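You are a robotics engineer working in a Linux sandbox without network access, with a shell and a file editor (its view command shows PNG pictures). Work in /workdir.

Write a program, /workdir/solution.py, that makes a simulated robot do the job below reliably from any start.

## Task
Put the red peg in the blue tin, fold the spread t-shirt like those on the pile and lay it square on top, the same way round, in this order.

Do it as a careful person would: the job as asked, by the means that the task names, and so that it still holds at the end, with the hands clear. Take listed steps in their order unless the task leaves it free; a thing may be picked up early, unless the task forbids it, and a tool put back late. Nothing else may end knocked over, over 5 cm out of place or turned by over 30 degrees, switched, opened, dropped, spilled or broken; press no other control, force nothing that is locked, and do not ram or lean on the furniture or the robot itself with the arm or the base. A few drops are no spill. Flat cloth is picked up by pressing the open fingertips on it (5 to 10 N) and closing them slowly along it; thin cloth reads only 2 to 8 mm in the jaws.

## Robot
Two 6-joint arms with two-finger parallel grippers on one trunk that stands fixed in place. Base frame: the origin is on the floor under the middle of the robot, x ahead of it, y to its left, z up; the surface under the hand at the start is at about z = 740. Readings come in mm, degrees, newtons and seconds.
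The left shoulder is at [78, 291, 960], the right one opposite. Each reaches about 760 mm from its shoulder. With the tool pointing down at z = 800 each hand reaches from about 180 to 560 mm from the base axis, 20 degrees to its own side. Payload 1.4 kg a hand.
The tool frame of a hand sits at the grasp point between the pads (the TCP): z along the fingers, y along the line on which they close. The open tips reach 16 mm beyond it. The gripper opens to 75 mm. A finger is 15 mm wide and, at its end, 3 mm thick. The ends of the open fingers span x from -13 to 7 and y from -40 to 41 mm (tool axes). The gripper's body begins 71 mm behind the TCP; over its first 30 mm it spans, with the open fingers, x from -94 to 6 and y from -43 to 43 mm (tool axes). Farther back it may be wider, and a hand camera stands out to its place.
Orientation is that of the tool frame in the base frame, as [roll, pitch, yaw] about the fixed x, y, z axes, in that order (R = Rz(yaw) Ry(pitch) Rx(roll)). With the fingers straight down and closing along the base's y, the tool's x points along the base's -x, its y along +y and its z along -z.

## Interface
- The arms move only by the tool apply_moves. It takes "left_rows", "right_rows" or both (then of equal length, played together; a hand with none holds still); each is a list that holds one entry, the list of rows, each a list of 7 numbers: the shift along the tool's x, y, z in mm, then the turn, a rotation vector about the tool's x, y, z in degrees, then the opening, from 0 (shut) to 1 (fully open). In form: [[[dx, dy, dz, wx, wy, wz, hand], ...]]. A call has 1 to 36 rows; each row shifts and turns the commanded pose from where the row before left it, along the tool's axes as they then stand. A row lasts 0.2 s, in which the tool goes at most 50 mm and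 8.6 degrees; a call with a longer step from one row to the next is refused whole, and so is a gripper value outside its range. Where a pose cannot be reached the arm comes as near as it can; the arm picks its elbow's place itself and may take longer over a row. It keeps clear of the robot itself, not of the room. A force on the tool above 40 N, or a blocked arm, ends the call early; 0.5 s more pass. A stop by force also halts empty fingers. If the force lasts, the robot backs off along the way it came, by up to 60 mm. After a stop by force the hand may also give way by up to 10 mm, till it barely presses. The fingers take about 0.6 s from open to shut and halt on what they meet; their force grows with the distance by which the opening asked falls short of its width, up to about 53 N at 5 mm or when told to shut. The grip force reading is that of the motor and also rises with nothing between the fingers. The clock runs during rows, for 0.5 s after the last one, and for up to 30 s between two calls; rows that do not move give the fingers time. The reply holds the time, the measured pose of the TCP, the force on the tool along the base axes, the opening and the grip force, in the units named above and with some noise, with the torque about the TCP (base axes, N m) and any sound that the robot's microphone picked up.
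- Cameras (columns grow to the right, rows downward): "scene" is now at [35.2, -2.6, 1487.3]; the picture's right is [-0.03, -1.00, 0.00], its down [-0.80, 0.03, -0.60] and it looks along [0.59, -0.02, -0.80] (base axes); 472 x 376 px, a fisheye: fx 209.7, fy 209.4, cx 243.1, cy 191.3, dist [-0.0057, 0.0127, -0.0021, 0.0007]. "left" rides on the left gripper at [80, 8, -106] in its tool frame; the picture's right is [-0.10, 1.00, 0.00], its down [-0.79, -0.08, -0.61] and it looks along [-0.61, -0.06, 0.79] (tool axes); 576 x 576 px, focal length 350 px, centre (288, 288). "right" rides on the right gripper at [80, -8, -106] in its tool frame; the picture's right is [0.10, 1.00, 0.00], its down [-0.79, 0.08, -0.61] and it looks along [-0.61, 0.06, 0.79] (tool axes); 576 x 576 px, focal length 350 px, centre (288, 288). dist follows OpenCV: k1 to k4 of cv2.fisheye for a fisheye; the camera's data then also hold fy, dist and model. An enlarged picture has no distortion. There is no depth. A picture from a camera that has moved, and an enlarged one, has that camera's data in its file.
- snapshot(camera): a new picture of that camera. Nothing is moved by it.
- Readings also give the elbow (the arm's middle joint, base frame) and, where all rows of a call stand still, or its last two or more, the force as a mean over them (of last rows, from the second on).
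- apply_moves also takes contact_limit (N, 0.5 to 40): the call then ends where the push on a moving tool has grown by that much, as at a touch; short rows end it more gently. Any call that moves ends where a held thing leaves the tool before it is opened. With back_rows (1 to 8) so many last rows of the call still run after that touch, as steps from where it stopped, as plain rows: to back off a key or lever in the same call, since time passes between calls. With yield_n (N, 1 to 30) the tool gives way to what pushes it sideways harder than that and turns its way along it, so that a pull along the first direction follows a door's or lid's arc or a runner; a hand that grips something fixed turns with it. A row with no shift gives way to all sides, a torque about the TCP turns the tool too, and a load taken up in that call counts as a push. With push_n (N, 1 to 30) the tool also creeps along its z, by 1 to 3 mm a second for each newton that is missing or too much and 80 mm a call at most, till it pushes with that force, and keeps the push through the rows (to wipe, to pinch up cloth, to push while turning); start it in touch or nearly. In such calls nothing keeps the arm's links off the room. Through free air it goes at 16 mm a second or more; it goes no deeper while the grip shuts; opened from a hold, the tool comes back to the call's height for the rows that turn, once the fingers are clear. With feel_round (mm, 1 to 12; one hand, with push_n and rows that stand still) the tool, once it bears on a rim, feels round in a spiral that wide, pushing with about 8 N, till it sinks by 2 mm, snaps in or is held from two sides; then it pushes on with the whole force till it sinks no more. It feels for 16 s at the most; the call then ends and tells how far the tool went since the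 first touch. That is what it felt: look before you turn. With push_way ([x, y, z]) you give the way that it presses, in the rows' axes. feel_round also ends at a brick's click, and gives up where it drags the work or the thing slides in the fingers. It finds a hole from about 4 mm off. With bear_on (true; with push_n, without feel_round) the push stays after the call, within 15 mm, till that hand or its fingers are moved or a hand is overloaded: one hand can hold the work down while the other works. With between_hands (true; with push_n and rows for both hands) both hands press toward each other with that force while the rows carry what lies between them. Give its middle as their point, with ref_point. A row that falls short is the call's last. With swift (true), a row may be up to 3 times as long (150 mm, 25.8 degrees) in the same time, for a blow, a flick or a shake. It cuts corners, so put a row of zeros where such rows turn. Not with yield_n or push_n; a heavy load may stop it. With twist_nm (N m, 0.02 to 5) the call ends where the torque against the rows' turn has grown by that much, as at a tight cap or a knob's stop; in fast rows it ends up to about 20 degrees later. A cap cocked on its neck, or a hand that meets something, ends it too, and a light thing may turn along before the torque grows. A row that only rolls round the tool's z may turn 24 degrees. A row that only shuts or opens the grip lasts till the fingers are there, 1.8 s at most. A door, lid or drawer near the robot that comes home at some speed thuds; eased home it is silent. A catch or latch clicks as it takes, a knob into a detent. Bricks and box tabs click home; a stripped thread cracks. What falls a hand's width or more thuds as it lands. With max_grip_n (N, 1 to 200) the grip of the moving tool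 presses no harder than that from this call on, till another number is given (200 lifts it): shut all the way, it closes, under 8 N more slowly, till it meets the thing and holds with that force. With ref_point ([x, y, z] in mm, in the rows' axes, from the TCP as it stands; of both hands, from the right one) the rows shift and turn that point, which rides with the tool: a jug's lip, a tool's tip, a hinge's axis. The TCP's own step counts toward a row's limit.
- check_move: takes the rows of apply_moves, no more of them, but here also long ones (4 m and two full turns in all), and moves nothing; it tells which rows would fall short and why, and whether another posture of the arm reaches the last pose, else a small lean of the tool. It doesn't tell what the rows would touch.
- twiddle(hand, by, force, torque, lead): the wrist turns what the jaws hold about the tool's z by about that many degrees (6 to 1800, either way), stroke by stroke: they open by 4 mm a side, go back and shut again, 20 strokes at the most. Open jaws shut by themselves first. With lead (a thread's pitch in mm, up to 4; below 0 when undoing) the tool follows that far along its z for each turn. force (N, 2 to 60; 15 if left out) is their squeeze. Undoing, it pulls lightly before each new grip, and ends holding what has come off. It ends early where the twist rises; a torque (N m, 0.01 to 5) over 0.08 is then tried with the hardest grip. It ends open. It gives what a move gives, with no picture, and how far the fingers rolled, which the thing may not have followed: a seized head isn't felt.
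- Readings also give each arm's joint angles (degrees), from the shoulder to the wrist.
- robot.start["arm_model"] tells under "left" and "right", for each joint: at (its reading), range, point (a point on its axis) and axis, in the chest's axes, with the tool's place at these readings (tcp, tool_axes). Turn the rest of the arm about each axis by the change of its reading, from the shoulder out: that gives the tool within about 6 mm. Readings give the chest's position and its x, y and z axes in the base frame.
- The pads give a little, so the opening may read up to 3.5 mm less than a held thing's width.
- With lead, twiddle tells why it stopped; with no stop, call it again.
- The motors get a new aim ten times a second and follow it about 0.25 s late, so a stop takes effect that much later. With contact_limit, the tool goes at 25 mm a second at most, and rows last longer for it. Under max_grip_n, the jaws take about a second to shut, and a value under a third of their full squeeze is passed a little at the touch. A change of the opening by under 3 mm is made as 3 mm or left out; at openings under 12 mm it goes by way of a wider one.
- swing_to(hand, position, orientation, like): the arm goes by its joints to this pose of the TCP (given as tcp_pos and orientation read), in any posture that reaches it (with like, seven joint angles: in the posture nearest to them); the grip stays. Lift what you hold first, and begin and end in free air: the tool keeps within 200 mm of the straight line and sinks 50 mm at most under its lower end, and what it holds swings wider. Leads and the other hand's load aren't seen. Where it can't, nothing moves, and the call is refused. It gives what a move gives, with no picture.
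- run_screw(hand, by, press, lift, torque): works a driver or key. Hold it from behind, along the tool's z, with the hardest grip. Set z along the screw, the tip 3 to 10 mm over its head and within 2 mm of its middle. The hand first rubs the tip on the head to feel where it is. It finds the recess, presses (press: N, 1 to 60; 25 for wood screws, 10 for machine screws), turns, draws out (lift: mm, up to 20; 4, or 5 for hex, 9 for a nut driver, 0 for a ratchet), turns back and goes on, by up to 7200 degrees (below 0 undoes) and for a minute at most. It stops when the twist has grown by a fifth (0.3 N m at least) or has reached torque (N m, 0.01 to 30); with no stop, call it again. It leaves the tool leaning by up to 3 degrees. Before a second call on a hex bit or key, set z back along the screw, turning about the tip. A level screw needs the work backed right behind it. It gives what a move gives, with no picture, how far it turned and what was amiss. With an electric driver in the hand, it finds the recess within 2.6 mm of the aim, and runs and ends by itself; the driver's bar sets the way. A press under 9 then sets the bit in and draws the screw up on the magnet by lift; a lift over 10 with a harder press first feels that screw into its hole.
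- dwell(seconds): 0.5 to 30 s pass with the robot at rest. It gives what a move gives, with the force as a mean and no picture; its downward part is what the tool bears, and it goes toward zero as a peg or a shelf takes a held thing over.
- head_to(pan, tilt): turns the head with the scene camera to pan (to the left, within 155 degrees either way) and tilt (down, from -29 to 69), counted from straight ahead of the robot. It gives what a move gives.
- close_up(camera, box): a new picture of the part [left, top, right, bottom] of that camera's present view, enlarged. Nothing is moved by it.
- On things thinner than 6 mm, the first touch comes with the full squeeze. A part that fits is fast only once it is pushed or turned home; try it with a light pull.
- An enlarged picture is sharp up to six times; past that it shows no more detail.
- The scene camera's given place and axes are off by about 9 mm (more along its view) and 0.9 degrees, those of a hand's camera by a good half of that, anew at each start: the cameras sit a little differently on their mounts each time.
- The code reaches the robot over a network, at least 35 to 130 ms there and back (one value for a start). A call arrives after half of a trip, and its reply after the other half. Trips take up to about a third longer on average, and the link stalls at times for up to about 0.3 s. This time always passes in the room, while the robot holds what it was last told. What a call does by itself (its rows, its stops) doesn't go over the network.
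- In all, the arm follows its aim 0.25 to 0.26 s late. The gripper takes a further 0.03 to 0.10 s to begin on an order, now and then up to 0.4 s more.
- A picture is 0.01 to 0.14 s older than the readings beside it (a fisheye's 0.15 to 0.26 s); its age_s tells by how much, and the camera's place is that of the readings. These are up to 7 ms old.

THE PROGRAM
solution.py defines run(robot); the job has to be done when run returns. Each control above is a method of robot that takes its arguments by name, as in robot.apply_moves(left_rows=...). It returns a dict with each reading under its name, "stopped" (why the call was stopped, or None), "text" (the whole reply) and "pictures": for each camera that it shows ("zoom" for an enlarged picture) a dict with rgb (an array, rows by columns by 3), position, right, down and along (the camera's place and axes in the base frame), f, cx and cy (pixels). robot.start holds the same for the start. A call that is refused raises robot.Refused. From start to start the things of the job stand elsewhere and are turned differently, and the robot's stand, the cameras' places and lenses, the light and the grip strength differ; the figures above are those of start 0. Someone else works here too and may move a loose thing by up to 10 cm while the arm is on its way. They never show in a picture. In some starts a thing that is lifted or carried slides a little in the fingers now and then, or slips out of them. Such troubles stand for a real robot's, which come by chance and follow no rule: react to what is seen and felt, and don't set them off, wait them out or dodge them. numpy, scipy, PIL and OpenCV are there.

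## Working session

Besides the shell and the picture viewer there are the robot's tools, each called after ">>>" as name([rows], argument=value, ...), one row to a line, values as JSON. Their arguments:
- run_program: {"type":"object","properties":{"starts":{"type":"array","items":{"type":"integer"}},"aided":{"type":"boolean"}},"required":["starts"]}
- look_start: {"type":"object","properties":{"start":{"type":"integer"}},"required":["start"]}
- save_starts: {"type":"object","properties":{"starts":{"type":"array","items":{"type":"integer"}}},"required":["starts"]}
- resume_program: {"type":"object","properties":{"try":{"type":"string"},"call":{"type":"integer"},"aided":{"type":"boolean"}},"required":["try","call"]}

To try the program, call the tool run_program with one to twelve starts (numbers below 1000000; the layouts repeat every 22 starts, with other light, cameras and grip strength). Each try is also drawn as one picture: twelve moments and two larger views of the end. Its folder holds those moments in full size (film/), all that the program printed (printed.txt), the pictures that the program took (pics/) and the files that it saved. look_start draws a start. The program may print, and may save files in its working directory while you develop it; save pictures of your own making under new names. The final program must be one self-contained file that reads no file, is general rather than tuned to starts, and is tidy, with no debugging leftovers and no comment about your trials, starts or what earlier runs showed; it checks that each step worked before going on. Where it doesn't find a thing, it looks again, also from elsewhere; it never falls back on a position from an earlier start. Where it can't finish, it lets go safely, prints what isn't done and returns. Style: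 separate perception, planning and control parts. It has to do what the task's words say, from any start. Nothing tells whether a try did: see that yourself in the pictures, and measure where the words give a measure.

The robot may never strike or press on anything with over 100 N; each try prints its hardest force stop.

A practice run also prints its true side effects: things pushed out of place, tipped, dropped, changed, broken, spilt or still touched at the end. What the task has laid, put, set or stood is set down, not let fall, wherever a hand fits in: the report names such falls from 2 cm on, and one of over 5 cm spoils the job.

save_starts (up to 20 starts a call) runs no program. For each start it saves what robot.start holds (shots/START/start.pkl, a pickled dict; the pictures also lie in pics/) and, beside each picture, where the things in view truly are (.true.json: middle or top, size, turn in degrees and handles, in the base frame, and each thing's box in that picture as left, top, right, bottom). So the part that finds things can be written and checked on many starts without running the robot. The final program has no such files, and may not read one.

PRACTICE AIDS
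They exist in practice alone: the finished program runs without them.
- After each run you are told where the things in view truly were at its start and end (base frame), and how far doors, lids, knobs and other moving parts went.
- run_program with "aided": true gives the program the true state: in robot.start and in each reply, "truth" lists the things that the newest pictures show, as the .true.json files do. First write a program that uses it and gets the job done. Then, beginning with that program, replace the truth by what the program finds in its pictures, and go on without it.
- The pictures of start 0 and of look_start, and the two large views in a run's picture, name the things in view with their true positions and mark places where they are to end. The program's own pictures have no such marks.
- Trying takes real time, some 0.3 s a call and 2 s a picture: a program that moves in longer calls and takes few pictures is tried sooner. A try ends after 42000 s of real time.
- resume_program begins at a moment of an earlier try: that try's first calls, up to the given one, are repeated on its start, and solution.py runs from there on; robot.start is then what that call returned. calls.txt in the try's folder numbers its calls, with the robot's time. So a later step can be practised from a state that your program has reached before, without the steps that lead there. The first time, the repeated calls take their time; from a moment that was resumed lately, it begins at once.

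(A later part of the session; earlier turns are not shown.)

```bash
cd /workdir; cat dev/src/20_perception.py
```

```text
# ======================================================================
# Perception
# ======================================================================

def robust_fit(residuals, spread, scales):
    """Parameters that make the residuals small, whatever their outliers.

    Each parameter is held near zero by its spread; a residual counts as an
    outlier beyond the scale, which is stepped through from coarse to fine.
    """
    spread = np.asarray(spread, float)
    x, steps = np.zeros(len(spread)), np.eye(len(spread))
    for scale in scales:
        misfit = residuals(x * spread)
        slope = np.stack([residuals((x + 0.01 * s) * spread) - misfit for s in steps], 1) / 0.01
        weight = 0.25 / (scale ** 2 + misfit ** 2)
        x -= np.linalg.solve(slope.T @ (slope * weight[:, None]) + steps,
                             slope.T @ (weight * misfit) + x)
    return x * spread


def meet_level(origin, rays, z):
    """Where rays from an origin meet the level z."""
    return origin + rays * ((z - origin[..., 2]) / np.minimum(rays[..., 2], -0.02))[..., None]


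def grown(mask, size):
    return cv2.dilate(mask.astype(np.uint8), np.ones((size, size))) > 0


def shrunk(mask, size):
    return cv2.erode(mask.astype(np.uint8), np.ones((size, size))) > 0


def blobs(mask):
    """The borders of a mask's patches, in pixels, largest first."""
    found = cv2.findContours(mask.astype(np.uint8), cv2.RETR_EXTERNAL, cv2.CHAIN_APPROX_NONE)[0]
    found = sorted(found, key=cv2.contourArea, reverse=True)
    return [border[:, 0] + 0.5 for border in found if len(border) > 12]


def area_of(polygon):
    return cv2.contourArea(np.float32(polygon[:, :2]))


def centroid_of(polygon):
    moments = cv2.moments(np.float32(polygon[:, :2]))
    return np.array([moments["m10"], moments["m01"]]) / moments["m00"]


class View:
    """An undistorted picture, sorted into colours, with its camera's place and axes."""

    def __init__(self, picture):
        self.origin = np.array(picture["position"], float)
        self.axes = nearest_rotation(np.c_[picture["right"], picture["down"], picture["along"]])
        self.focal, self.centre = picture["f"], np.array([picture["cx"], picture["cy"]])
        r, g, b = cv2.split(cv2.GaussianBlur(np.float32(picture["rgb"]), (0, 0), 1.0))
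        self.brightness = g
        yellow_from = np.minimum(0.15 * (g + b + 20), 0.6 * (255 - b) + 4)
        self.cloth = (g - b > yellow_from) & (g > 0.5 * r) & (r > 35)
        self.table = (b - g > 0.02 * (g + b + 20)) & (r > 1.15 * g) & (b > 0.6 * r) & (r > 25)
        self.red = (r > 1.9 * g) & (r > 1.6 * b) & (r > 50) & (b > 0.55 * g)
        self.blue = (b > 1.25 * r) & (b > 1.1 * g) & (b > 20)

    def rays(self, pixels):
        """Directions in the camera's own axes."""
        return at_height((pixels - self.centre) / self.focal, 1.0)

    def on_level(self, pixels, z):
        return meet_level(self.origin, self.rays(pixels) @ self.axes.T, z)

    def pixels(self, points):
        own = (points - self.origin) @ self.axes
        return self.centre + self.focal * own[..., :2] / np.maximum(own[..., 2:], 1.0)

    def covered_by(self, points):
        """Mask of the convex hull of these points."""
        mask = np.zeros(self.cloth.shape, np.uint8)
        hull = cv2.convexHull(np.int32(np.clip(self.pixels(points), -5000, 5000)))
        return cv2.fillConvexPoly(mask, hull, 1) > 0

    def cloth_edge(self, count=400):
        """Pixels where cloth borders on the bare table."""
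        edge = self.cloth & ~shrunk(self.cloth, 3) & grown(shrunk(self.table, 3), 9)
        rows, columns = np.nonzero(edge & grown(shrunk(self.cloth, 7), 11))
        keep = np.linspace(0, len(rows) - 1, min(count, len(rows))).astype(int)
        return np.c_[columns[keep], rows[keep]] + 0.5


def fisheye_pixels(picture, points):
    own = (points - picture["position"]) @ np.c_[picture["right"], picture["down"], picture["along"]]
    angle = np.arctan2(norm(own[:, :2]), own[:, 2])
    angle *= 1 + sum(k * angle ** (2 * i + 2) for i, k in enumerate(picture["dist"]))
    return unit(own[:, :2]) * angle[:, None] * picture["f"] + [picture["cx"], picture["cy"]]


class Outline:
    """A closed curve in a plane that tells how far points lie outside it."""

    def __init__(self, points):
        closed = at_height(np.r_[points, points[:1]], 0)
        self.points = resample(closed, 2.0)[:-1, :2]
        tangent = np.roll(self.points, -2, 0) - np.roll(self.points, 2, 0)
        sense = np.sign(cv2.contourArea(np.float32(self.points), True))
        self.normals = unit(tangent[:, ::-1] * [1, -1]) * sense
        self.tree = cKDTree(self.points)

    def distance(self, points):
        offset = points[..., :2]
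        nearest = self.tree.query(offset)[1]
        offset = offset - self.points[nearest]
        across = dot(offset, self.normals[nearest])
        return np.where(norm(offset) > 3, np.copysign(norm(offset), across), across)


def smoothed(border):
    return gaussian_filter1d(border, 1.2, axis=0, mode="wrap")


def find_table(view):
    """The corners of the table top, as far as it is in view."""
    patches = [b for b in blobs(shrunk(view.table, 5)) if area_of(b) > 600]
    if not patches:
        return None
    hull = cv2.convexHull(np.float32(np.concatenate(patches)))[:, 0]
    return view.on_level(hull, TABLE_Z)


def cloth_borders(view, table):
    """Borders of the patches of cloth on the table, in pixels, largest first."""
    around = np.r_[table, table + 25 * UP, table - [25, 0, 0]]
    return blobs(grown(shrunk(view.cloth & view.covered_by(around), 3), 3))


def shirt_frame(border):
    """The frame of a spread shirt with this border: u from the hem up, v to the left."""
    middle = centroid_of(border)
    tree = cKDTree(border[:, :2])

    def lopsidedness(heading):
        frame = Frame(middle, heading)
        u, v = frame.local(border[::4]).T
        return np.mean(np.minimum(tree.query(frame.point(u, -v)[:, :2])[0], 30))

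    heading = min(np.arange(-90, 90, 3.0), key=lopsidedness)
    heading = min(heading + np.arange(-3, 3, 0.25), key=lopsidedness)
    u, v = Frame(middle, heading).local(border).T
    frame = Frame(middle, wrap(heading + (180 if u[np.argmax(abs(v))] < 0 else 0)))
    return frame.moved(np.percentile(frame.local(border)[:, 0], 6))


class Shirt:
    """A flat shirt's shape, from its border in its own frame."""

    def __init__(self, border, half_width=None):
        self.outline = Outline(border)
        u, v = border.T
        self.length, self.half_span = u.max(), np.ptp(v) / 2
        self.half_width = half_width or np.median(abs(v[(u > 0.1 * self.length) & (u < 0.4 * self.length)]))

    def doubled(self, length):
        """The shape when so much of it is left on top and the hem lies under that."""
        border = self.outline.points - [self.length - length, 0]
        return Shirt(np.maximum(border, [0, -np.inf]), self.half_width)

    def shoulder(self, v):
        """How far up the shirt reaches, so far from its middle line."""
        near = abs(self.outline.points[:, 1] - v) < 4
        return np.mean(self.outline.points[near & (self.outline.points[:, 0] > self.length / 2), 0])

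    def locate(self, edge, guess, near=None):
        """The frame in which seen edge points fit the shape, and the share that do.

        With near, only the part round that place (u, v) counts.
        """
        pivot = (self.length / 2, 0) if near is None else near
        if near is not None:
            edge = edge[norm(guess.local(edge) - near) < 130]

        def frame(x):
            return guess.moved(pivot[0] + x[0], pivot[1] + x[1], x[2]).moved(-pivot[0], -pivot[1])

        def misfit(x):
            return self.outline.distance(frame(x).local(edge))

        if len(edge) < 10:
            return guess, 0.0
        x = robust_fit(misfit, [30, 30, 8], (30, 30, 15, 15, 8, 4, 2, 2) if near is None else (8, 4, 2, 2))
        return frame(x), np.mean(abs(misfit(x)) < 4)


# A folded shirt. Its frame lies at the middle of the end that faces away from the collar;
# stray is how far any of it sticks out of its rectangle.
Slab = namedtuple("Slab", "frame length width top stray")


def slab_corners(slab):
    return slab.frame.point(np.array([0, 1, 1, 0]) * slab.length,
                            np.array([-0.5, -0.5, 0.5, 0.5]) * slab.width, slab.top)


def slab_middle(slab):
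    return slab.frame.point(slab.length / 2, 0, slab.top)


def fit_slab(view, border, heading, top):
    """The folded shirt with this border, whose collar points about along the heading."""
    points = view.on_level(border, top - 5)
    start = Frame(centroid_of(points), heading)
    half = np.percentile(abs(start.local(points)), 90, axis=0)

    def outside(x):
        return np.max(abs(start.moved(*x[:3]).local(points)) - half - x[3:], 1)

    x = robust_fit(outside, [20, 20, 15, 20, 20], (20, 20, 10, 10, 5, 3, 3))
    half_length, half_width = half + x[3:]
    frame = start.moved(*x[:3]).moved(-half_length)
    u, v = frame.local(points).T
    return Slab(frame, u.max(), 2 * half_width, top, max(-u.min(), abs(v).max() - half_width))


def border_near(view, point, least_area=15000):
    """The border of the large patch of cloth that lies nearest to a point."""
    borders = [border for border in blobs(grown(shrunk(view.cloth, 3), 3))
               if area_of(view.on_level(border, point[2])) > least_area]
    pixel = view.pixels(point).tolist()
    return max(borders, default=None,
               key=lambda border: cv2.pointPolygonTest(np.float32(border), pixel, True))


def find_print(view, border):
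    """The pixel at the middle of the print that lies within a border of cloth."""
    inside = cv2.fillPoly(np.zeros(view.cloth.shape, np.uint8), [np.int32(border)], 1) > 0
    depth = cv2.distanceTransform(np.uint8(inside & ~view.cloth), cv2.DIST_L2, 5)
    cores = blobs(depth > max(0.4 * depth.max(), 2))
    return centroid_of(cores[0]) if cores else None


def crossing(sights):
    """The point nearest to the rays through one pixel in each of several views."""
    rays = [unit(view.axes @ view.rays(pixel)) for view, pixel in sights]
    across = [np.eye(3) - np.outer(ray, ray) for ray in rays]
    return np.linalg.solve(sum(across), sum(a @ view.origin for a, (view, _) in zip(across, sights)))


Block = namedtuple("Block", "frame length width height")    # the frame lies at its middle
Tin = namedtuple("Tin", "centre radius height")


def block_corners(block, base=TABLE_Z):
    u, v, z = np.meshgrid([-0.5, 0.5], [-0.5, 0.5], [0, 1])
    return block.frame.point(u * block.length, v * block.width, base + z * block.height).reshape(-1, 3)


def tin_rims(tin):
    circle = at_height(tin.centre, 0) + tin.radius * toward(np.arange(0, 360, 7.5))
    return np.r_[at_height(circle, TABLE_Z), at_height(circle, TABLE_Z + tin.height)]


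def fit_silhouette(sights, corners, spread):
    """Parameters of a convex solid whose silhouettes match the borders seen in views."""
    ways = toward(np.arange(0, 360, 7.5))[:, :2].T
    seen = []
    for view, border in sights:
        outermost = border[np.argmax(border @ ways, 0)]
        inside = np.all((outermost > 3) & (outermost < np.array(view.cloth.shape[::-1]) - 3), 1)
        size = norm(corners(np.zeros(len(spread))).mean(0) - view.origin) / view.focal
        seen.append((view, ways[:, inside], np.max(border @ ways[:, inside], 0), size))

    def misfit(x):
        points = corners(x)
        return 3 * np.concatenate([(np.max(view.pixels(points) @ way, 0) - reach) * size
                                   for view, way, reach, size in seen])

    return robust_fit(misfit, spread, (60, 30, 15, 10, 6, 4, 4, 4))


def fit_block(sights, guess, size_spread, base=TABLE_Z):
    def block(x):
        return Block(guess.frame.moved(*x[:3]), *(np.array(guess[1:]) + x[3:]))

    return block(fit_silhouette(sights, lambda x: block_corners(block(x), base),
                                [20, 20, 15, *size_spread]))


def rough_block(points, height):
    """The smallest box round points on a level, its length the longer side."""
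    middle, (length, width), heading = cv2.minAreaRect(np.float32(points[:, :2]))
    if width > length:
        length, width, heading = width, length, heading + 90
    return Block(Frame(np.array(middle), (heading + 90) % 180 - 90), length, width, height)


def find_peg(view, allowed, base=TABLE_Z):
    """The red peg, lying at this height within the mask allowed."""
    for border in blobs(shrunk(grown(view.red & allowed, 5), 5)):
        peg = rough_block(view.on_level(border, base + 8), 16.0)
        if 45 < peg.length < 110 and 8 < peg.width < 45:
            return fit_block([(view, border)], peg._replace(width=18.0), [8, 3, 1], base)
    return None


def find_tin(view, allowed, known=None):
    """The blue tin within the mask allowed; a known one lends its size."""
    parts = [b for b in blobs(grown(shrunk(view.blue & allowed, 3), 3))
             if area_of(view.on_level(b, TABLE_Z + 25)) > 300]
    if not parts:
        return None
    border = np.concatenate(parts)
    centre, radius = cv2.minEnclosingCircle(np.float32(view.on_level(border, TABLE_Z + 25)[:, :2]))
    if not 30 < radius < 110:
        return None
    size, spread = (known[1:], [0.5, 0.5]) if known else ((0.85 * radius, 40.0), [15, 15])

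    def tin(x):
        return Tin(centre + x[:2], *(size + x[2:]))

    return tin(fit_silhouette([(view, border)], lambda x: tin_rims(tin(x)), [30, 30, *spread]))


Shot = namedtuple("Shot", "joints origin axes view")    # the camera's place in the hand's frame


def fingertip_shift(shots, gap):
    """How far the hand's camera truly sits from its given place, by where the tips show."""
    image = np.max([shot.view.brightness for shot in shots], 0)
    origin, axes, view = np.mean([s.origin for s in shots], 0), shots[0].axes, shots[0].view
    equations, values = [np.eye(3) / 15], [np.zeros(3)]
    for side in (-1, 1):
        tip = np.array([3.0, side * (gap / 2 + 1.7), 0.0]) - origin
        own = tip @ axes
        left, top = np.int32(view.centre + view.focal * own[:2] / own[2]) - [35, 40]
        window = image[top:top + 85, left:left + 70]
        dark, light = np.percentile(window[-15:], 10), np.percentile(window[:8], 10)
        if light < 1.6 * dark:
            return np.zeros(3)
        border = blobs(window < (dark + light) / 2)[0]
        end = border[border[:, 1] < border[:, 1].min() + 1.5].mean(0) + [left, top - 1]
        ray = unit(axes @ view.rays(end))
        equations.append(np.eye(3) - np.outer(ray, ray))
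        values.append(equations[-1] @ tip)
    return np.linalg.lstsq(np.concatenate(equations), np.concatenate(values), rcond=None)[0]


def calibrate(arms, shots, shifts, scene, border):
    """Make the hands' views of the shirt's edge agree with its border in the scene view.

    Sets the arms' joint errors and returns the scene camera's error (shift, turn),
    each hand camera's turn about the fingertips and the misfit left.
    """
    scene_rays = scene.rays(border) @ scene.axes.T
    given = Outline(scene.on_level(border, CLOTH_Z))
    data = {}
    for hand in HANDS:
        rays, owners = [], []
        for i, shot in enumerate(shots[hand]):
            edge = shot.view.cloth_edge(110)
            edge = edge[abs(given.distance(shot.view.on_level(edge, CLOTH_Z))) < 55]
            rays.append(shot.view.rays(edge) @ shot.axes.T)
            owners += [i] * len(edge)
        joints = np.array([shot.joints for shot in shots[hand]])
        origins = np.array([shot.origin for shot in shots[hand]]) + shifts[hand]
        data[hand] = joints, arms[hand].loads(joints), origins, np.concatenate(rays), owners

    def unpack(x):
        for hand, own in zip(HANDS, x[6:].reshape(2, -1)):
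            arms[hand].offset, arms[hand].sag = own[:6], np.r_[0, own[6:10], 0]
            yield hand, turn(own[10:])

    def misfit(x):
        outline = Outline(meet_level(scene.origin + x[:3], scene_rays @ turn(x[3:6]).T, CLOTH_Z))
        parts = []
        for hand, mount in unpack(x):
            arm, (joints, loads, origins, rays, owners) = arms[hand], data[hand]
            pose = arm.pose(joints + arm.offset + arm.sag * loads)
            eye = (pose.tip + apply(pose.axes @ mount, origins))[owners]
            points = meet_level(eye, apply((pose.axes @ mount)[owners], rays), CLOTH_Z)
            blur = 0.5 + norm(points - eye) ** 2 / (eye[:, 2] - CLOTH_Z) / 600
            parts.append(outline.distance(points) / blur)
        return np.concatenate(parts)

    per_hand = [1, 1, 1, 2.5, 2.5, 2.5] + [0.12, 0.15, 0.8, 0.8] + [0.4] * 3
    x = robust_fit(misfit, [6] * 3 + [0.6] * 3 + per_hand * 2, (20, 20, 10, 10, 5, 5, 3, 2, 2, 2))
    return x[:6], dict(unpack(x)), np.median(abs(misfit(x)))
```

```bash
cd /workdir; cat dev/src/30_planning.py
```

```text
# ======================================================================
# Planning
# ======================================================================

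PITCHES, ROLLS = np.arange(-35.0, 56, 5), np.arange(-75.0, 76, 5)
# Balls round the parts of a hand behind its fingers: place from the fingertips, and radius.
HAND_BALLS = np.array([[77, 0, -122, 25], [-15, 25, -102, 25], [-15, -25, -102, 25],
                       [-75, 25, -102, 25], [-75, -25, -102, 25], [-47, 0, -170, 45.0]])
LINK_RADII = np.array([42.0, 38, 44, 38, 38, 50, 60, 46, 42, 42])   # from the wrist to the shoulder
PLATFORM_X, PLATFORM_Z = 162.0, 895.0       # its front and its top
LEVEL = 0.5         # a give in roll that keeps both fingertips on the cloth

Room = namedtuple("Room", "table tin pile")     # the table and the pile as outlines


def excess(value):
    return np.maximum(value, 0) ** 2


def hand_balls(pose):
    return pose.tip[..., None, :] + HAND_BALLS[:, :3] @ inverse(pose.axes)


def platform_gap(pose):
    """How far a hand stays from the platform that carries the arms."""
    balls = hand_balls(pose)
    return np.min(np.maximum(balls[..., 0] - PLATFORM_X, balls[..., 2] - PLATFORM_Z) - HAND_BALLS[:, 3], -1)


def arm_balls(arm, joints):
    """The middles of balls round a hand and its arm."""
    pose, pivots, hinges = arm.chain(joints)
    shoulder, elbow, knuckle, wrist = (pivots[..., i, None, :] for i in (1, 2, 3, 4))
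    shares = np.arange(4)[:, None] / 4
    return np.concatenate([hand_balls(pose), wrist, wrist + 35 * hinges[..., 4, None, :],
                           knuckle + shares * (elbow - knuckle), elbow + shares * (shoulder - elbow)], -2)


def arms_gap(first, second):
    """How far the balls round two arms stay from each other."""
    radii, gap = np.r_[HAND_BALLS[:, 3], LINK_RADII], np.inf
    first, second = np.float32(first), np.float32(second)
    for i, radius in enumerate(radii):
        offset = first - second[..., i, None, :]
        gap = np.minimum(gap, np.min(np.sqrt(np.einsum("...i,...i", offset, offset)) - radii, -1) - radius)
    return gap


def lean_costs(arm, tips, yaws, pitch=(10, 25), roll=(0, 40), floor=TABLE_Z, other=None):
    """How awkward each lean of the hand is at each place.

    Pitch and roll each hold the wished angle and the give round it; other holds the
    balls round the other arm at each place, where that comes close.
    """
    def column(value):
        return np.broadcast_to(value, len(tips))[:, None, None]

    leans = hand_axes(0, PITCHES[:, None], ROLLS)
    pose = Pose(tips[:, None, None], turn(column(yaws)[..., None] * UP) @ leans)
    joints, margin = arm.solve(pose)
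    lowest = np.min(hand_balls(Pose(np.zeros(3), leans))[..., 2] - HAND_BALLS[:, 3], -1)
    close = 0 if other is None else excess((35 - arms_gap(arm_balls(arm, joints), other[:, None, None])) / 6)
    return (((PITCHES[:, None] - column(pitch[0])) / column(pitch[1])) ** 2 + close
            + ((ROLLS - column(roll[0])) / column(roll[1])) ** 2
            + excess((9 - margin) / 2) + excess((22 - platform_gap(pose)) / 4)
            + excess((column(floor) + 25 - column(tips[:, 2]) - lowest) / 4))


def strain(arm, tips, yaws, **wishes):
    """How awkward each of these places is at its best lean."""
    return lean_costs(arm, tips, yaws, **wishes).min((1, 2))


def paired_strain(arms, ways):
    """The same for both hands at once, the right arm keeping clear of the left."""
    left = ways["left"]
    costs = lean_costs(arms["left"], **left).reshape(len(left["tips"]), -1)
    i, j = np.divmod(costs.argmin(1), len(ROLLS))
    joints = arms["left"].solve(Pose(left["tips"], hand_axes(left["yaws"], PITCHES[i], ROLLS[j])))[0]
    return costs.min(1) + strain(arms["right"], other=arm_balls(arms["left"], joints), **ways["right"])


def hand_path(arm, tips, yaws, stiffness=(0.03, 0.004), **wishes):
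    """Poses along the places that stay in reach and change their lean gently."""
    costs = lean_costs(arm, tips, yaws, **wishes)
    pitch_step = stiffness[0] * (PITCHES[:, None] - PITCHES) ** 2
    roll_step = stiffness[1] * (ROLLS[:, None] - ROLLS) ** 2
    for i in range(len(costs) - 2, -1, -1):
        ahead = np.min(costs[i + 1][None] + pitch_step[..., None], 1)
        costs[i] += np.min(ahead[:, None] + roll_step, 2)
    leans, step = [], 0
    for cost in costs:
        i, j = np.unravel_index(np.argmin(cost + step), cost.shape)
        leans.append((PITCHES[i], ROLLS[j]))
        step = pitch_step[i][:, None] + roll_step[j]
    leans = np.array(leans)
    if len(leans) > 4:
        leans[1:-1] = gaussian_filter1d(leans, 1.0, axis=0, mode="nearest")[1:-1]
    return Pose(tips, hand_axes(yaws, *leans.T))


def paired_paths(arms, ways):
    """Paths of both hands that keep the arms apart; a way holds the arguments of hand_path."""
    paths, other = {}, None
    for hand in ("left", "right", "left"):
        paths[hand] = hand_path(arms[hand], other=other, **ways[hand])
        other = arm_balls(arms[hand], arms[hand].solve(paths[hand])[0])
    return paths


def part(path, index):
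    return Pose(path.tip[index], path.axes[index])


def hand_pose(arm, tip, yaw, **wishes):
    return part(hand_path(arm, np.array([tip], float), np.array([yaw], float), **wishes), 0)


def raised(pose, by):
    return pose._replace(tip=pose.tip + by * UP)


def above(arm, pose, by):
    """The pose raised, and leaned outward as far as the arm needs there."""
    leans = turn(np.arange(0, 60, 4.0)[:, None] * toward(arm.bearing(pose.tip) - 90))
    options = Pose(np.stack([pose.tip + by * UP] * len(leans)), leans @ pose.axes)
    return part(options, np.argmax(np.minimum(arm.solve(options)[1], 3)))


def lookout(arm, point, distance):
    """A pose from which the hand's camera sees a point clear of the fingers."""
    axes = hand_axes(arm.bearing(point), np.arange(-10, 50, 5.0))
    options = Pose(point - axes @ (HAND_BALLS[0, :3] + distance * unit(np.array([-0.35, 0, 1]))), axes)
    return part(options, np.argmax(np.minimum(arm.solve(options)[1], 8)))


def park_pose(arm):
    """Beside the arm's base, where it hides little of the table."""
    base = arm.pivots[0]
    heading, yaw = (10.0, 0.0) if base[1] > 0 else (-68.0, -30.0)
    return Pose(at_height(base + 215 * toward(heading), 955), hand_axes(yaw))


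def survey_poses(arm, shirt, spread, shot, count=12):
    """Varied poses from which a hand's camera sees the shirt's edge run two ways."""
    random = np.random.default_rng(0)
    side, tries = np.sign(arm.pivots[0, 1]), 1500
    tips = spread.point(random.uniform(-30, shirt.length, tries),
                             side * random.uniform(-0.6, 1.0, tries) * shirt.half_span,
                             random.choice([825.0, 825.0, 880.0, 950.0], tries))
    bearing = arm.bearing(tips)
    lean = turn(random.uniform(0, 35, (tries, 1)) * toward(bearing - 90))
    poses = Pose(tips, lean @ hand_axes(bearing + random.uniform(-105, 105, tries)))
    joints, margin = arm.solve(poses)
    edge, normals = spread.point(*shirt.outline.points[::2].T), shirt.outline.normals[::2]
    own = (edge - (tips + poses.axes @ shot.origin)[:, None]) @ poses.axes @ shot.axes
    x, y = own[..., 0] / own[..., 2], own[..., 1] / own[..., 2]
    seen = (own[..., 2] > 0) & (own[..., 2] < 380) & (abs(x) < 0.75) & (y > -0.75) & (y < 0.1)
    variety = np.linalg.eigvalsh(np.einsum("pe,ei,ej->pij", 1.0 * seen, normals, normals))[:, 0]
    good = np.flatnonzero((margin > 8) & (variety > 9) & (tips[:, 0] > 240) & (platform_gap(poses) > 45))
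    joints = joints[good] / [12, 10, 18, 12, 12, 40]
    chosen = [0]
    while len(chosen) < min(count, len(good)):
        chosen.append(np.argmax(norm(joints[:, None] - joints[chosen]).min(1)))
    return [part(poses, good[i]) for i in sorted(chosen, key=lambda i: joints[i, 5])]


def placements(xs, ys, headings):
    """A stack of frames with all these origins and headings."""
    x, y, heading = (a.ravel() for a in np.meshgrid(xs, ys, headings))
    return Frame(np.c_[x, y], heading)


def some(frames, index):
    return Frame(frames.origin[index], frames.heading[index])


def spread_out(frames, local):
    """Local points (u, v) in each frame of a stack."""
    return Frame(frames.origin[:, None], frames.heading[:, None]).point(*np.asarray(local).T)


def eased(rows):
    """Shares from just over 0 to 1 that start and end slowly."""
    shares = np.arange(1, rows + 1) / rows
    return 0.4 * shares + 0.6 * np.sin(np.pi / 2 * shares) ** 2


def within_roll(arm, tips, yaws, most=100.0):
    """The yaws, or the nearest ones to which the wrist turns."""
    bearing = arm.bearing(tips)
    return bearing + np.clip(yaws - bearing, -most, most)


def between(first, second, shares, pivot):
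    """Frames on the way from one to the other, on which the point pivot up u goes straight."""
    start, end = first.moved(pivot).origin, second.moved(pivot).origin
    shares = np.asarray(shares, float)
    return Frame(start + shares[..., None] * (end - start),
                 first.heading + shares * (second.heading - first.heading)).moved(-pivot)


def plan_peg(arm, peg, tin):
    """Poses for taking the peg and for setting it down, with the same lean so it stays level."""
    yaw = arm.bearing(peg.frame.origin) + (peg.frame.heading - arm.bearing(peg.frame.origin) + 90) % 180 - 90
    tips = np.array([at_height(peg.frame.origin, TABLE_Z + 4), at_height(tin.centre, TABLE_Z + 9)])
    tips = np.r_[tips[:1], tips + 90 * UP, tips[1:]]
    yaws = np.repeat([yaw, arm.bearing(tin.centre)], 2)
    path = hand_path(arm, tips, yaws, stiffness=(1, 1), roll=(0, 3))
    return part(path, 0), part(path, 3)


def lift_and_carry(start, end, top, pivot):
    """Frames and heights in which a pinched line rises till the cloth hangs, and goes to the end."""
    rising = np.r_[0, eased(int(top / 19))]
    way = norm(end.moved(pivot).origin - start.moved(pivot).origin)
    going = eased(int(max(abs(end.heading - start.heading) / 7, way / 25, 4)))
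    return between(start, end, np.r_[0 * rising, going], pivot), top * np.r_[rising, 1 + 0 * going]


class HalfFold:
    """The hem goes under the chest.

    The hands pinch both sides of the shirt at half its length and lift it till the halves
    hang together. They lay it down collar first, so the chest comes to lie on top.
    """

    OPENING = 36.0      # of the fingers before a pinch
    INSET = 16.0        # of the pinches from the cloth's edge
    STRETCH = 10.0      # by which the hands aim farther apart than the cloth allows
    ROLL_OUT = 7.0      # by which the fold comes to lie outside its pinches
    RUN_UP = 12.0
    RELEASE = 14.0      # the fingertips' height when they let go
    SIDES = {"left": 1, "right": -1}

    def __init__(self, arms, shirt, length):
        self.arms, self.length, self.reach = arms, length, shirt.half_width - self.INSET
        self.pinches = {hand: (shirt.length - length + self.ROLL_OUT, side * self.reach)
                        for hand, side in self.SIDES.items()}
        # (u, height) of the fingertips over the place where the doubled shirt will lie
        self.laying = resample([[length + self.RUN_UP, length + 5, 0],
                                [self.ROLL_OUT + 22, self.RELEASE + 16, 0],
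                                [self.ROLL_OUT, self.RELEASE, 0]], 22.0)[:, :2]

    def lay_strain(self, pieces):
        total = 0
        for hand, side in self.SIDES.items():
            for u, height in self.laying[[0, -1]]:
                tips = pieces.point(u, side * self.reach, TABLE_Z + height)
                yaws = within_roll(self.arms[hand], tips, pieces.heading - 90 * side)
                total += strain(self.arms[hand], tips, yaws, pitch=(15, 40), roll=(side * 20, 60))
        return total

    def paths(self, spread, piece, pinches):
        """The hands' paths from the pinches until the doubled shirt lies, and the row where it hangs."""
        line = spread.moved(self.pinches["left"][0])
        carried, height = lift_and_carry(line, piece.moved(self.laying[0, 0]), self.laying[0, 1], 0)
        headings = np.r_[carried.heading, np.full(len(self.laying), piece.heading)]
        ways = {}
        for hand, side in self.SIDES.items():
            v = side * (self.reach + self.STRETCH / 2)
            tips = np.r_[carried.point(0, v, CLOTH_Z + height),
                         piece.point(self.laying[:, 0], v, TABLE_Z + self.laying[:, 1])]
            tips[:6] += np.linspace(1, 0, 6)[:, None] * (pinches[hand] - tips[0])
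            wish = side * np.r_[0 * height, np.linspace(10, 35, len(self.laying))]
            ways[hand] = dict(tips=tips, yaws=within_roll(self.arms[hand], tips, headings - 90 * side),
                              pitch=(15, 30), roll=(wish, np.r_[LEVEL, np.full(len(tips) - 1, 40)]),
                              stiffness=(0.08, 0.004))
        return paired_paths(self.arms, ways), [len(height)]


class SideFold:
    """Both sides of the doubled shirt go under in one go, right on the pile.

    The hands pinch both ends of the fold line on one side (1 left, -1 right) and lift the
    shirt. They lay its other side down, turn back, and lay the chest over it and the near side.
    """

    OPENING = 36.0
    INSET = 18.0
    STRETCH = 8.0
    ROLL_OUT = 8.0
    TURN_BACK = 10.0    # by which the hands are lower than the folded width when they turn back
    OVERRUN = 10.0
    DRAG = 15.0
    RELEASE = 18.0
    LEAN = 35.0
    PITCH = {"left": 25.0, "right": 5.0}

    def __init__(self, arms, piece, width, side):
        self.arms, self.side, half = arms, side, width / 2
        line = half - self.ROLL_OUT
        self.pinches = {"left": (self.INSET, side * line),
                        "right": (piece.shoulder(side * line) - self.INSET, side * line)}
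        back, top = -half - self.OVERRUN, piece.half_span + line + 25
        low = width - self.TURN_BACK
        # (v, height) of the fingertips over the pile
        self.down = resample([[back + top - low + self.DRAG, top, 0], [back, low, 0]], 22.0)[:, :2]
        self.back = resample([[back, low, 0], [line - 18, self.RELEASE + 18, 0],
                              [line, self.RELEASE, 0]], 22.0)[1:, :2]
        self.laying = np.r_[self.down, self.back] * [side, 1]

    def pinch_strain(self, pieces):
        return paired_strain(self.arms, {
            hand: dict(tips=pieces.point(*at), yaws=pieces.heading, pitch=(self.PITCH[hand], 30), roll=(0, LEVEL))
            for hand, at in self.pinches.items()})

    def lay_strain(self, piles, top):
        return sum(paired_strain(self.arms, {
            hand: dict(tips=piles.point(at[0], v, top + height), yaws=piles.heading, floor=top - 20,
                       pitch=(self.PITCH[hand], 35), roll=(-self.side * self.LEAN / 2, 70))
            for hand, at in self.pinches.items()}) for v, height in self.laying[[0, len(self.down) - 1, -1]])

    def paths(self, piece, target, top, pinches):
        """The hands' paths from the pinches until the shirt lies, and the rows where they pause."""
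        (near, line), (far, _) = self.pinches.values()
        carried, height = lift_and_carry(piece.moved(0, line), target.moved(0, self.laying[0, 0]),
                                         top + self.laying[0, 1] - CLOTH_Z, (near + far) / 2)
        yaws = np.r_[carried.heading, np.full(len(self.laying), target.heading)]
        wish = -self.side * self.LEAN * np.r_[0 * height, np.linspace(0.3, 1, len(self.laying))]
        ways = {}
        for hand, u in (("left", near - self.STRETCH / 2), ("right", far + self.STRETCH / 2)):
            tips = np.r_[carried.point(u, 0, CLOTH_Z + height),
                         target.point(u, self.laying[:, 0], top + self.laying[:, 1])]
            tips[:6] += np.linspace(1, 0, 6)[:, None] * (pinches[hand] - tips[0])
            ways[hand] = dict(tips=tips, yaws=yaws, pitch=(self.PITCH[hand], 25), stiffness=(0.08, 0.004),
                              roll=(wish, np.r_[LEVEL, np.full(len(tips) - 1, 40)]),
                              floor=np.where(np.arange(len(tips)) < len(height), TABLE_Z, top - 20))
        return paired_paths(self.arms, ways), [len(height), len(height) + len(self.down)]


def depth_in(slab, frames, points):
    """How deep sets of points reach into a slab that lies in each of these frames."""
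    offset = points[..., None, :, :2] - frames.moved(slab.length / 2).origin[:, None]
    u, v = (abs(dot(offset, toward(frames.heading + a)[:, None, :2])) for a in (0, 90))
    return np.max(np.minimum(slab.length / 2 - u, slab.width / 2 - v), -1)


def plan_places(half_fold, side_folds, piece, spread, pile, room):
    """Where the doubled shirt and the pile should lie for the side fold, and which fold to use."""
    rim = piece.outline.points[::10]
    body = np.clip(rim, [0, -piece.half_width], [piece.length, piece.half_width])
    middle = slab_middle(pile)
    edge = -room.table.distance(at_height([middle[0] - 100, -250], 0))
    near_edge = middle[0] - 100 - edge
    piles = placements(near_edge + np.arange(100, 200, 30), np.arange(-400, -199, 25),
                       np.arange(-45, 11, 10.0)).moved(-pile.length / 2)
    corners = spread_out(piles, pile.frame.local(slab_corners(pile)))
    pile_cost = (excess((room.table.distance(corners).max(1) - 10) / 20)
                 + (norm(piles.origin - pile.frame.origin) / 350) ** 2
                 + ((piles.heading - pile.frame.heading) / 50) ** 2)
    pieces = placements(near_edge + np.arange(110, 300, 25), np.arange(-150, 126, 25),
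                        np.arange(-90, 31, 10.0)).moved(-piece.length / 2)
    rims, bodies = spread_out(pieces, rim), spread_out(pieces, body)
    tin = np.stack([dot(room.tin.centre - pieces.origin, toward(pieces.heading + a)[:, :2]) for a in (0, 90)], 1)
    piece_cost = (excess((room.tin.radius + 20 - piece.outline.distance(tin)) / 15)
                  + excess((15 - room.pile.distance(rims).min(1)) / 25)
                  + excess((room.table.distance(bodies).max(1) + 10) / 10)
                  + ((pieces.heading - spread.heading) / 90) ** 2)
    keep = piece_cost < piece_cost.min() + 6
    pieces, rims, bodies = some(pieces, keep), rims[keep], bodies[keep]
    cost = ((piece_cost[keep] + half_fold.lay_strain(pieces))[:, None] + pile_cost
            + excess((depth_in(pile, piles, rims) + 10) / 40) + excess((depth_in(pile, piles, bodies) + 20) / 10))
    cost = np.array([cost + fold.pinch_strain(pieces)[:, None] + fold.lay_strain(piles, pile.top)
                     for fold in side_folds])
    i, j, k = np.unravel_index(np.argmin(cost), cost.shape)
    note("places", side_folds[i].side, some(pieces, j).moved(piece.length / 2), some(piles, k).moved(pile.length / 2), cost.min((1, 2)), len(rims))
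    return side_folds[i], some(pieces, j), some(piles, k)


def plan_slide(arm, slab, end):
    """The path of a hand that presses on the middle of a slab and slides it into the frame end."""
    middle = slab.length / 2
    way = norm(end.moved(middle).origin - slab.frame.moved(middle).origin)
    rows = int(max(way / 14, abs(end.heading - slab.frame.heading) / 2.5, 4))
    frames = between(slab.frame, end, np.r_[0, eased(rows)], middle)
    tips = frames.point(middle, 0, slab.top)
    yaws = frames.heading + np.mean(arm.bearing(tips) - frames.heading)
    pitch = min(PITCHES, key=lambda a: strain(arm, tips[[0, -1]], yaws[[0, -1]], pitch=(a, 0.1),
                                              roll=(0, LEVEL)).sum() + ((a - 10) / 25) ** 2)
    return Pose(tips, hand_axes(yaws, pitch))
```

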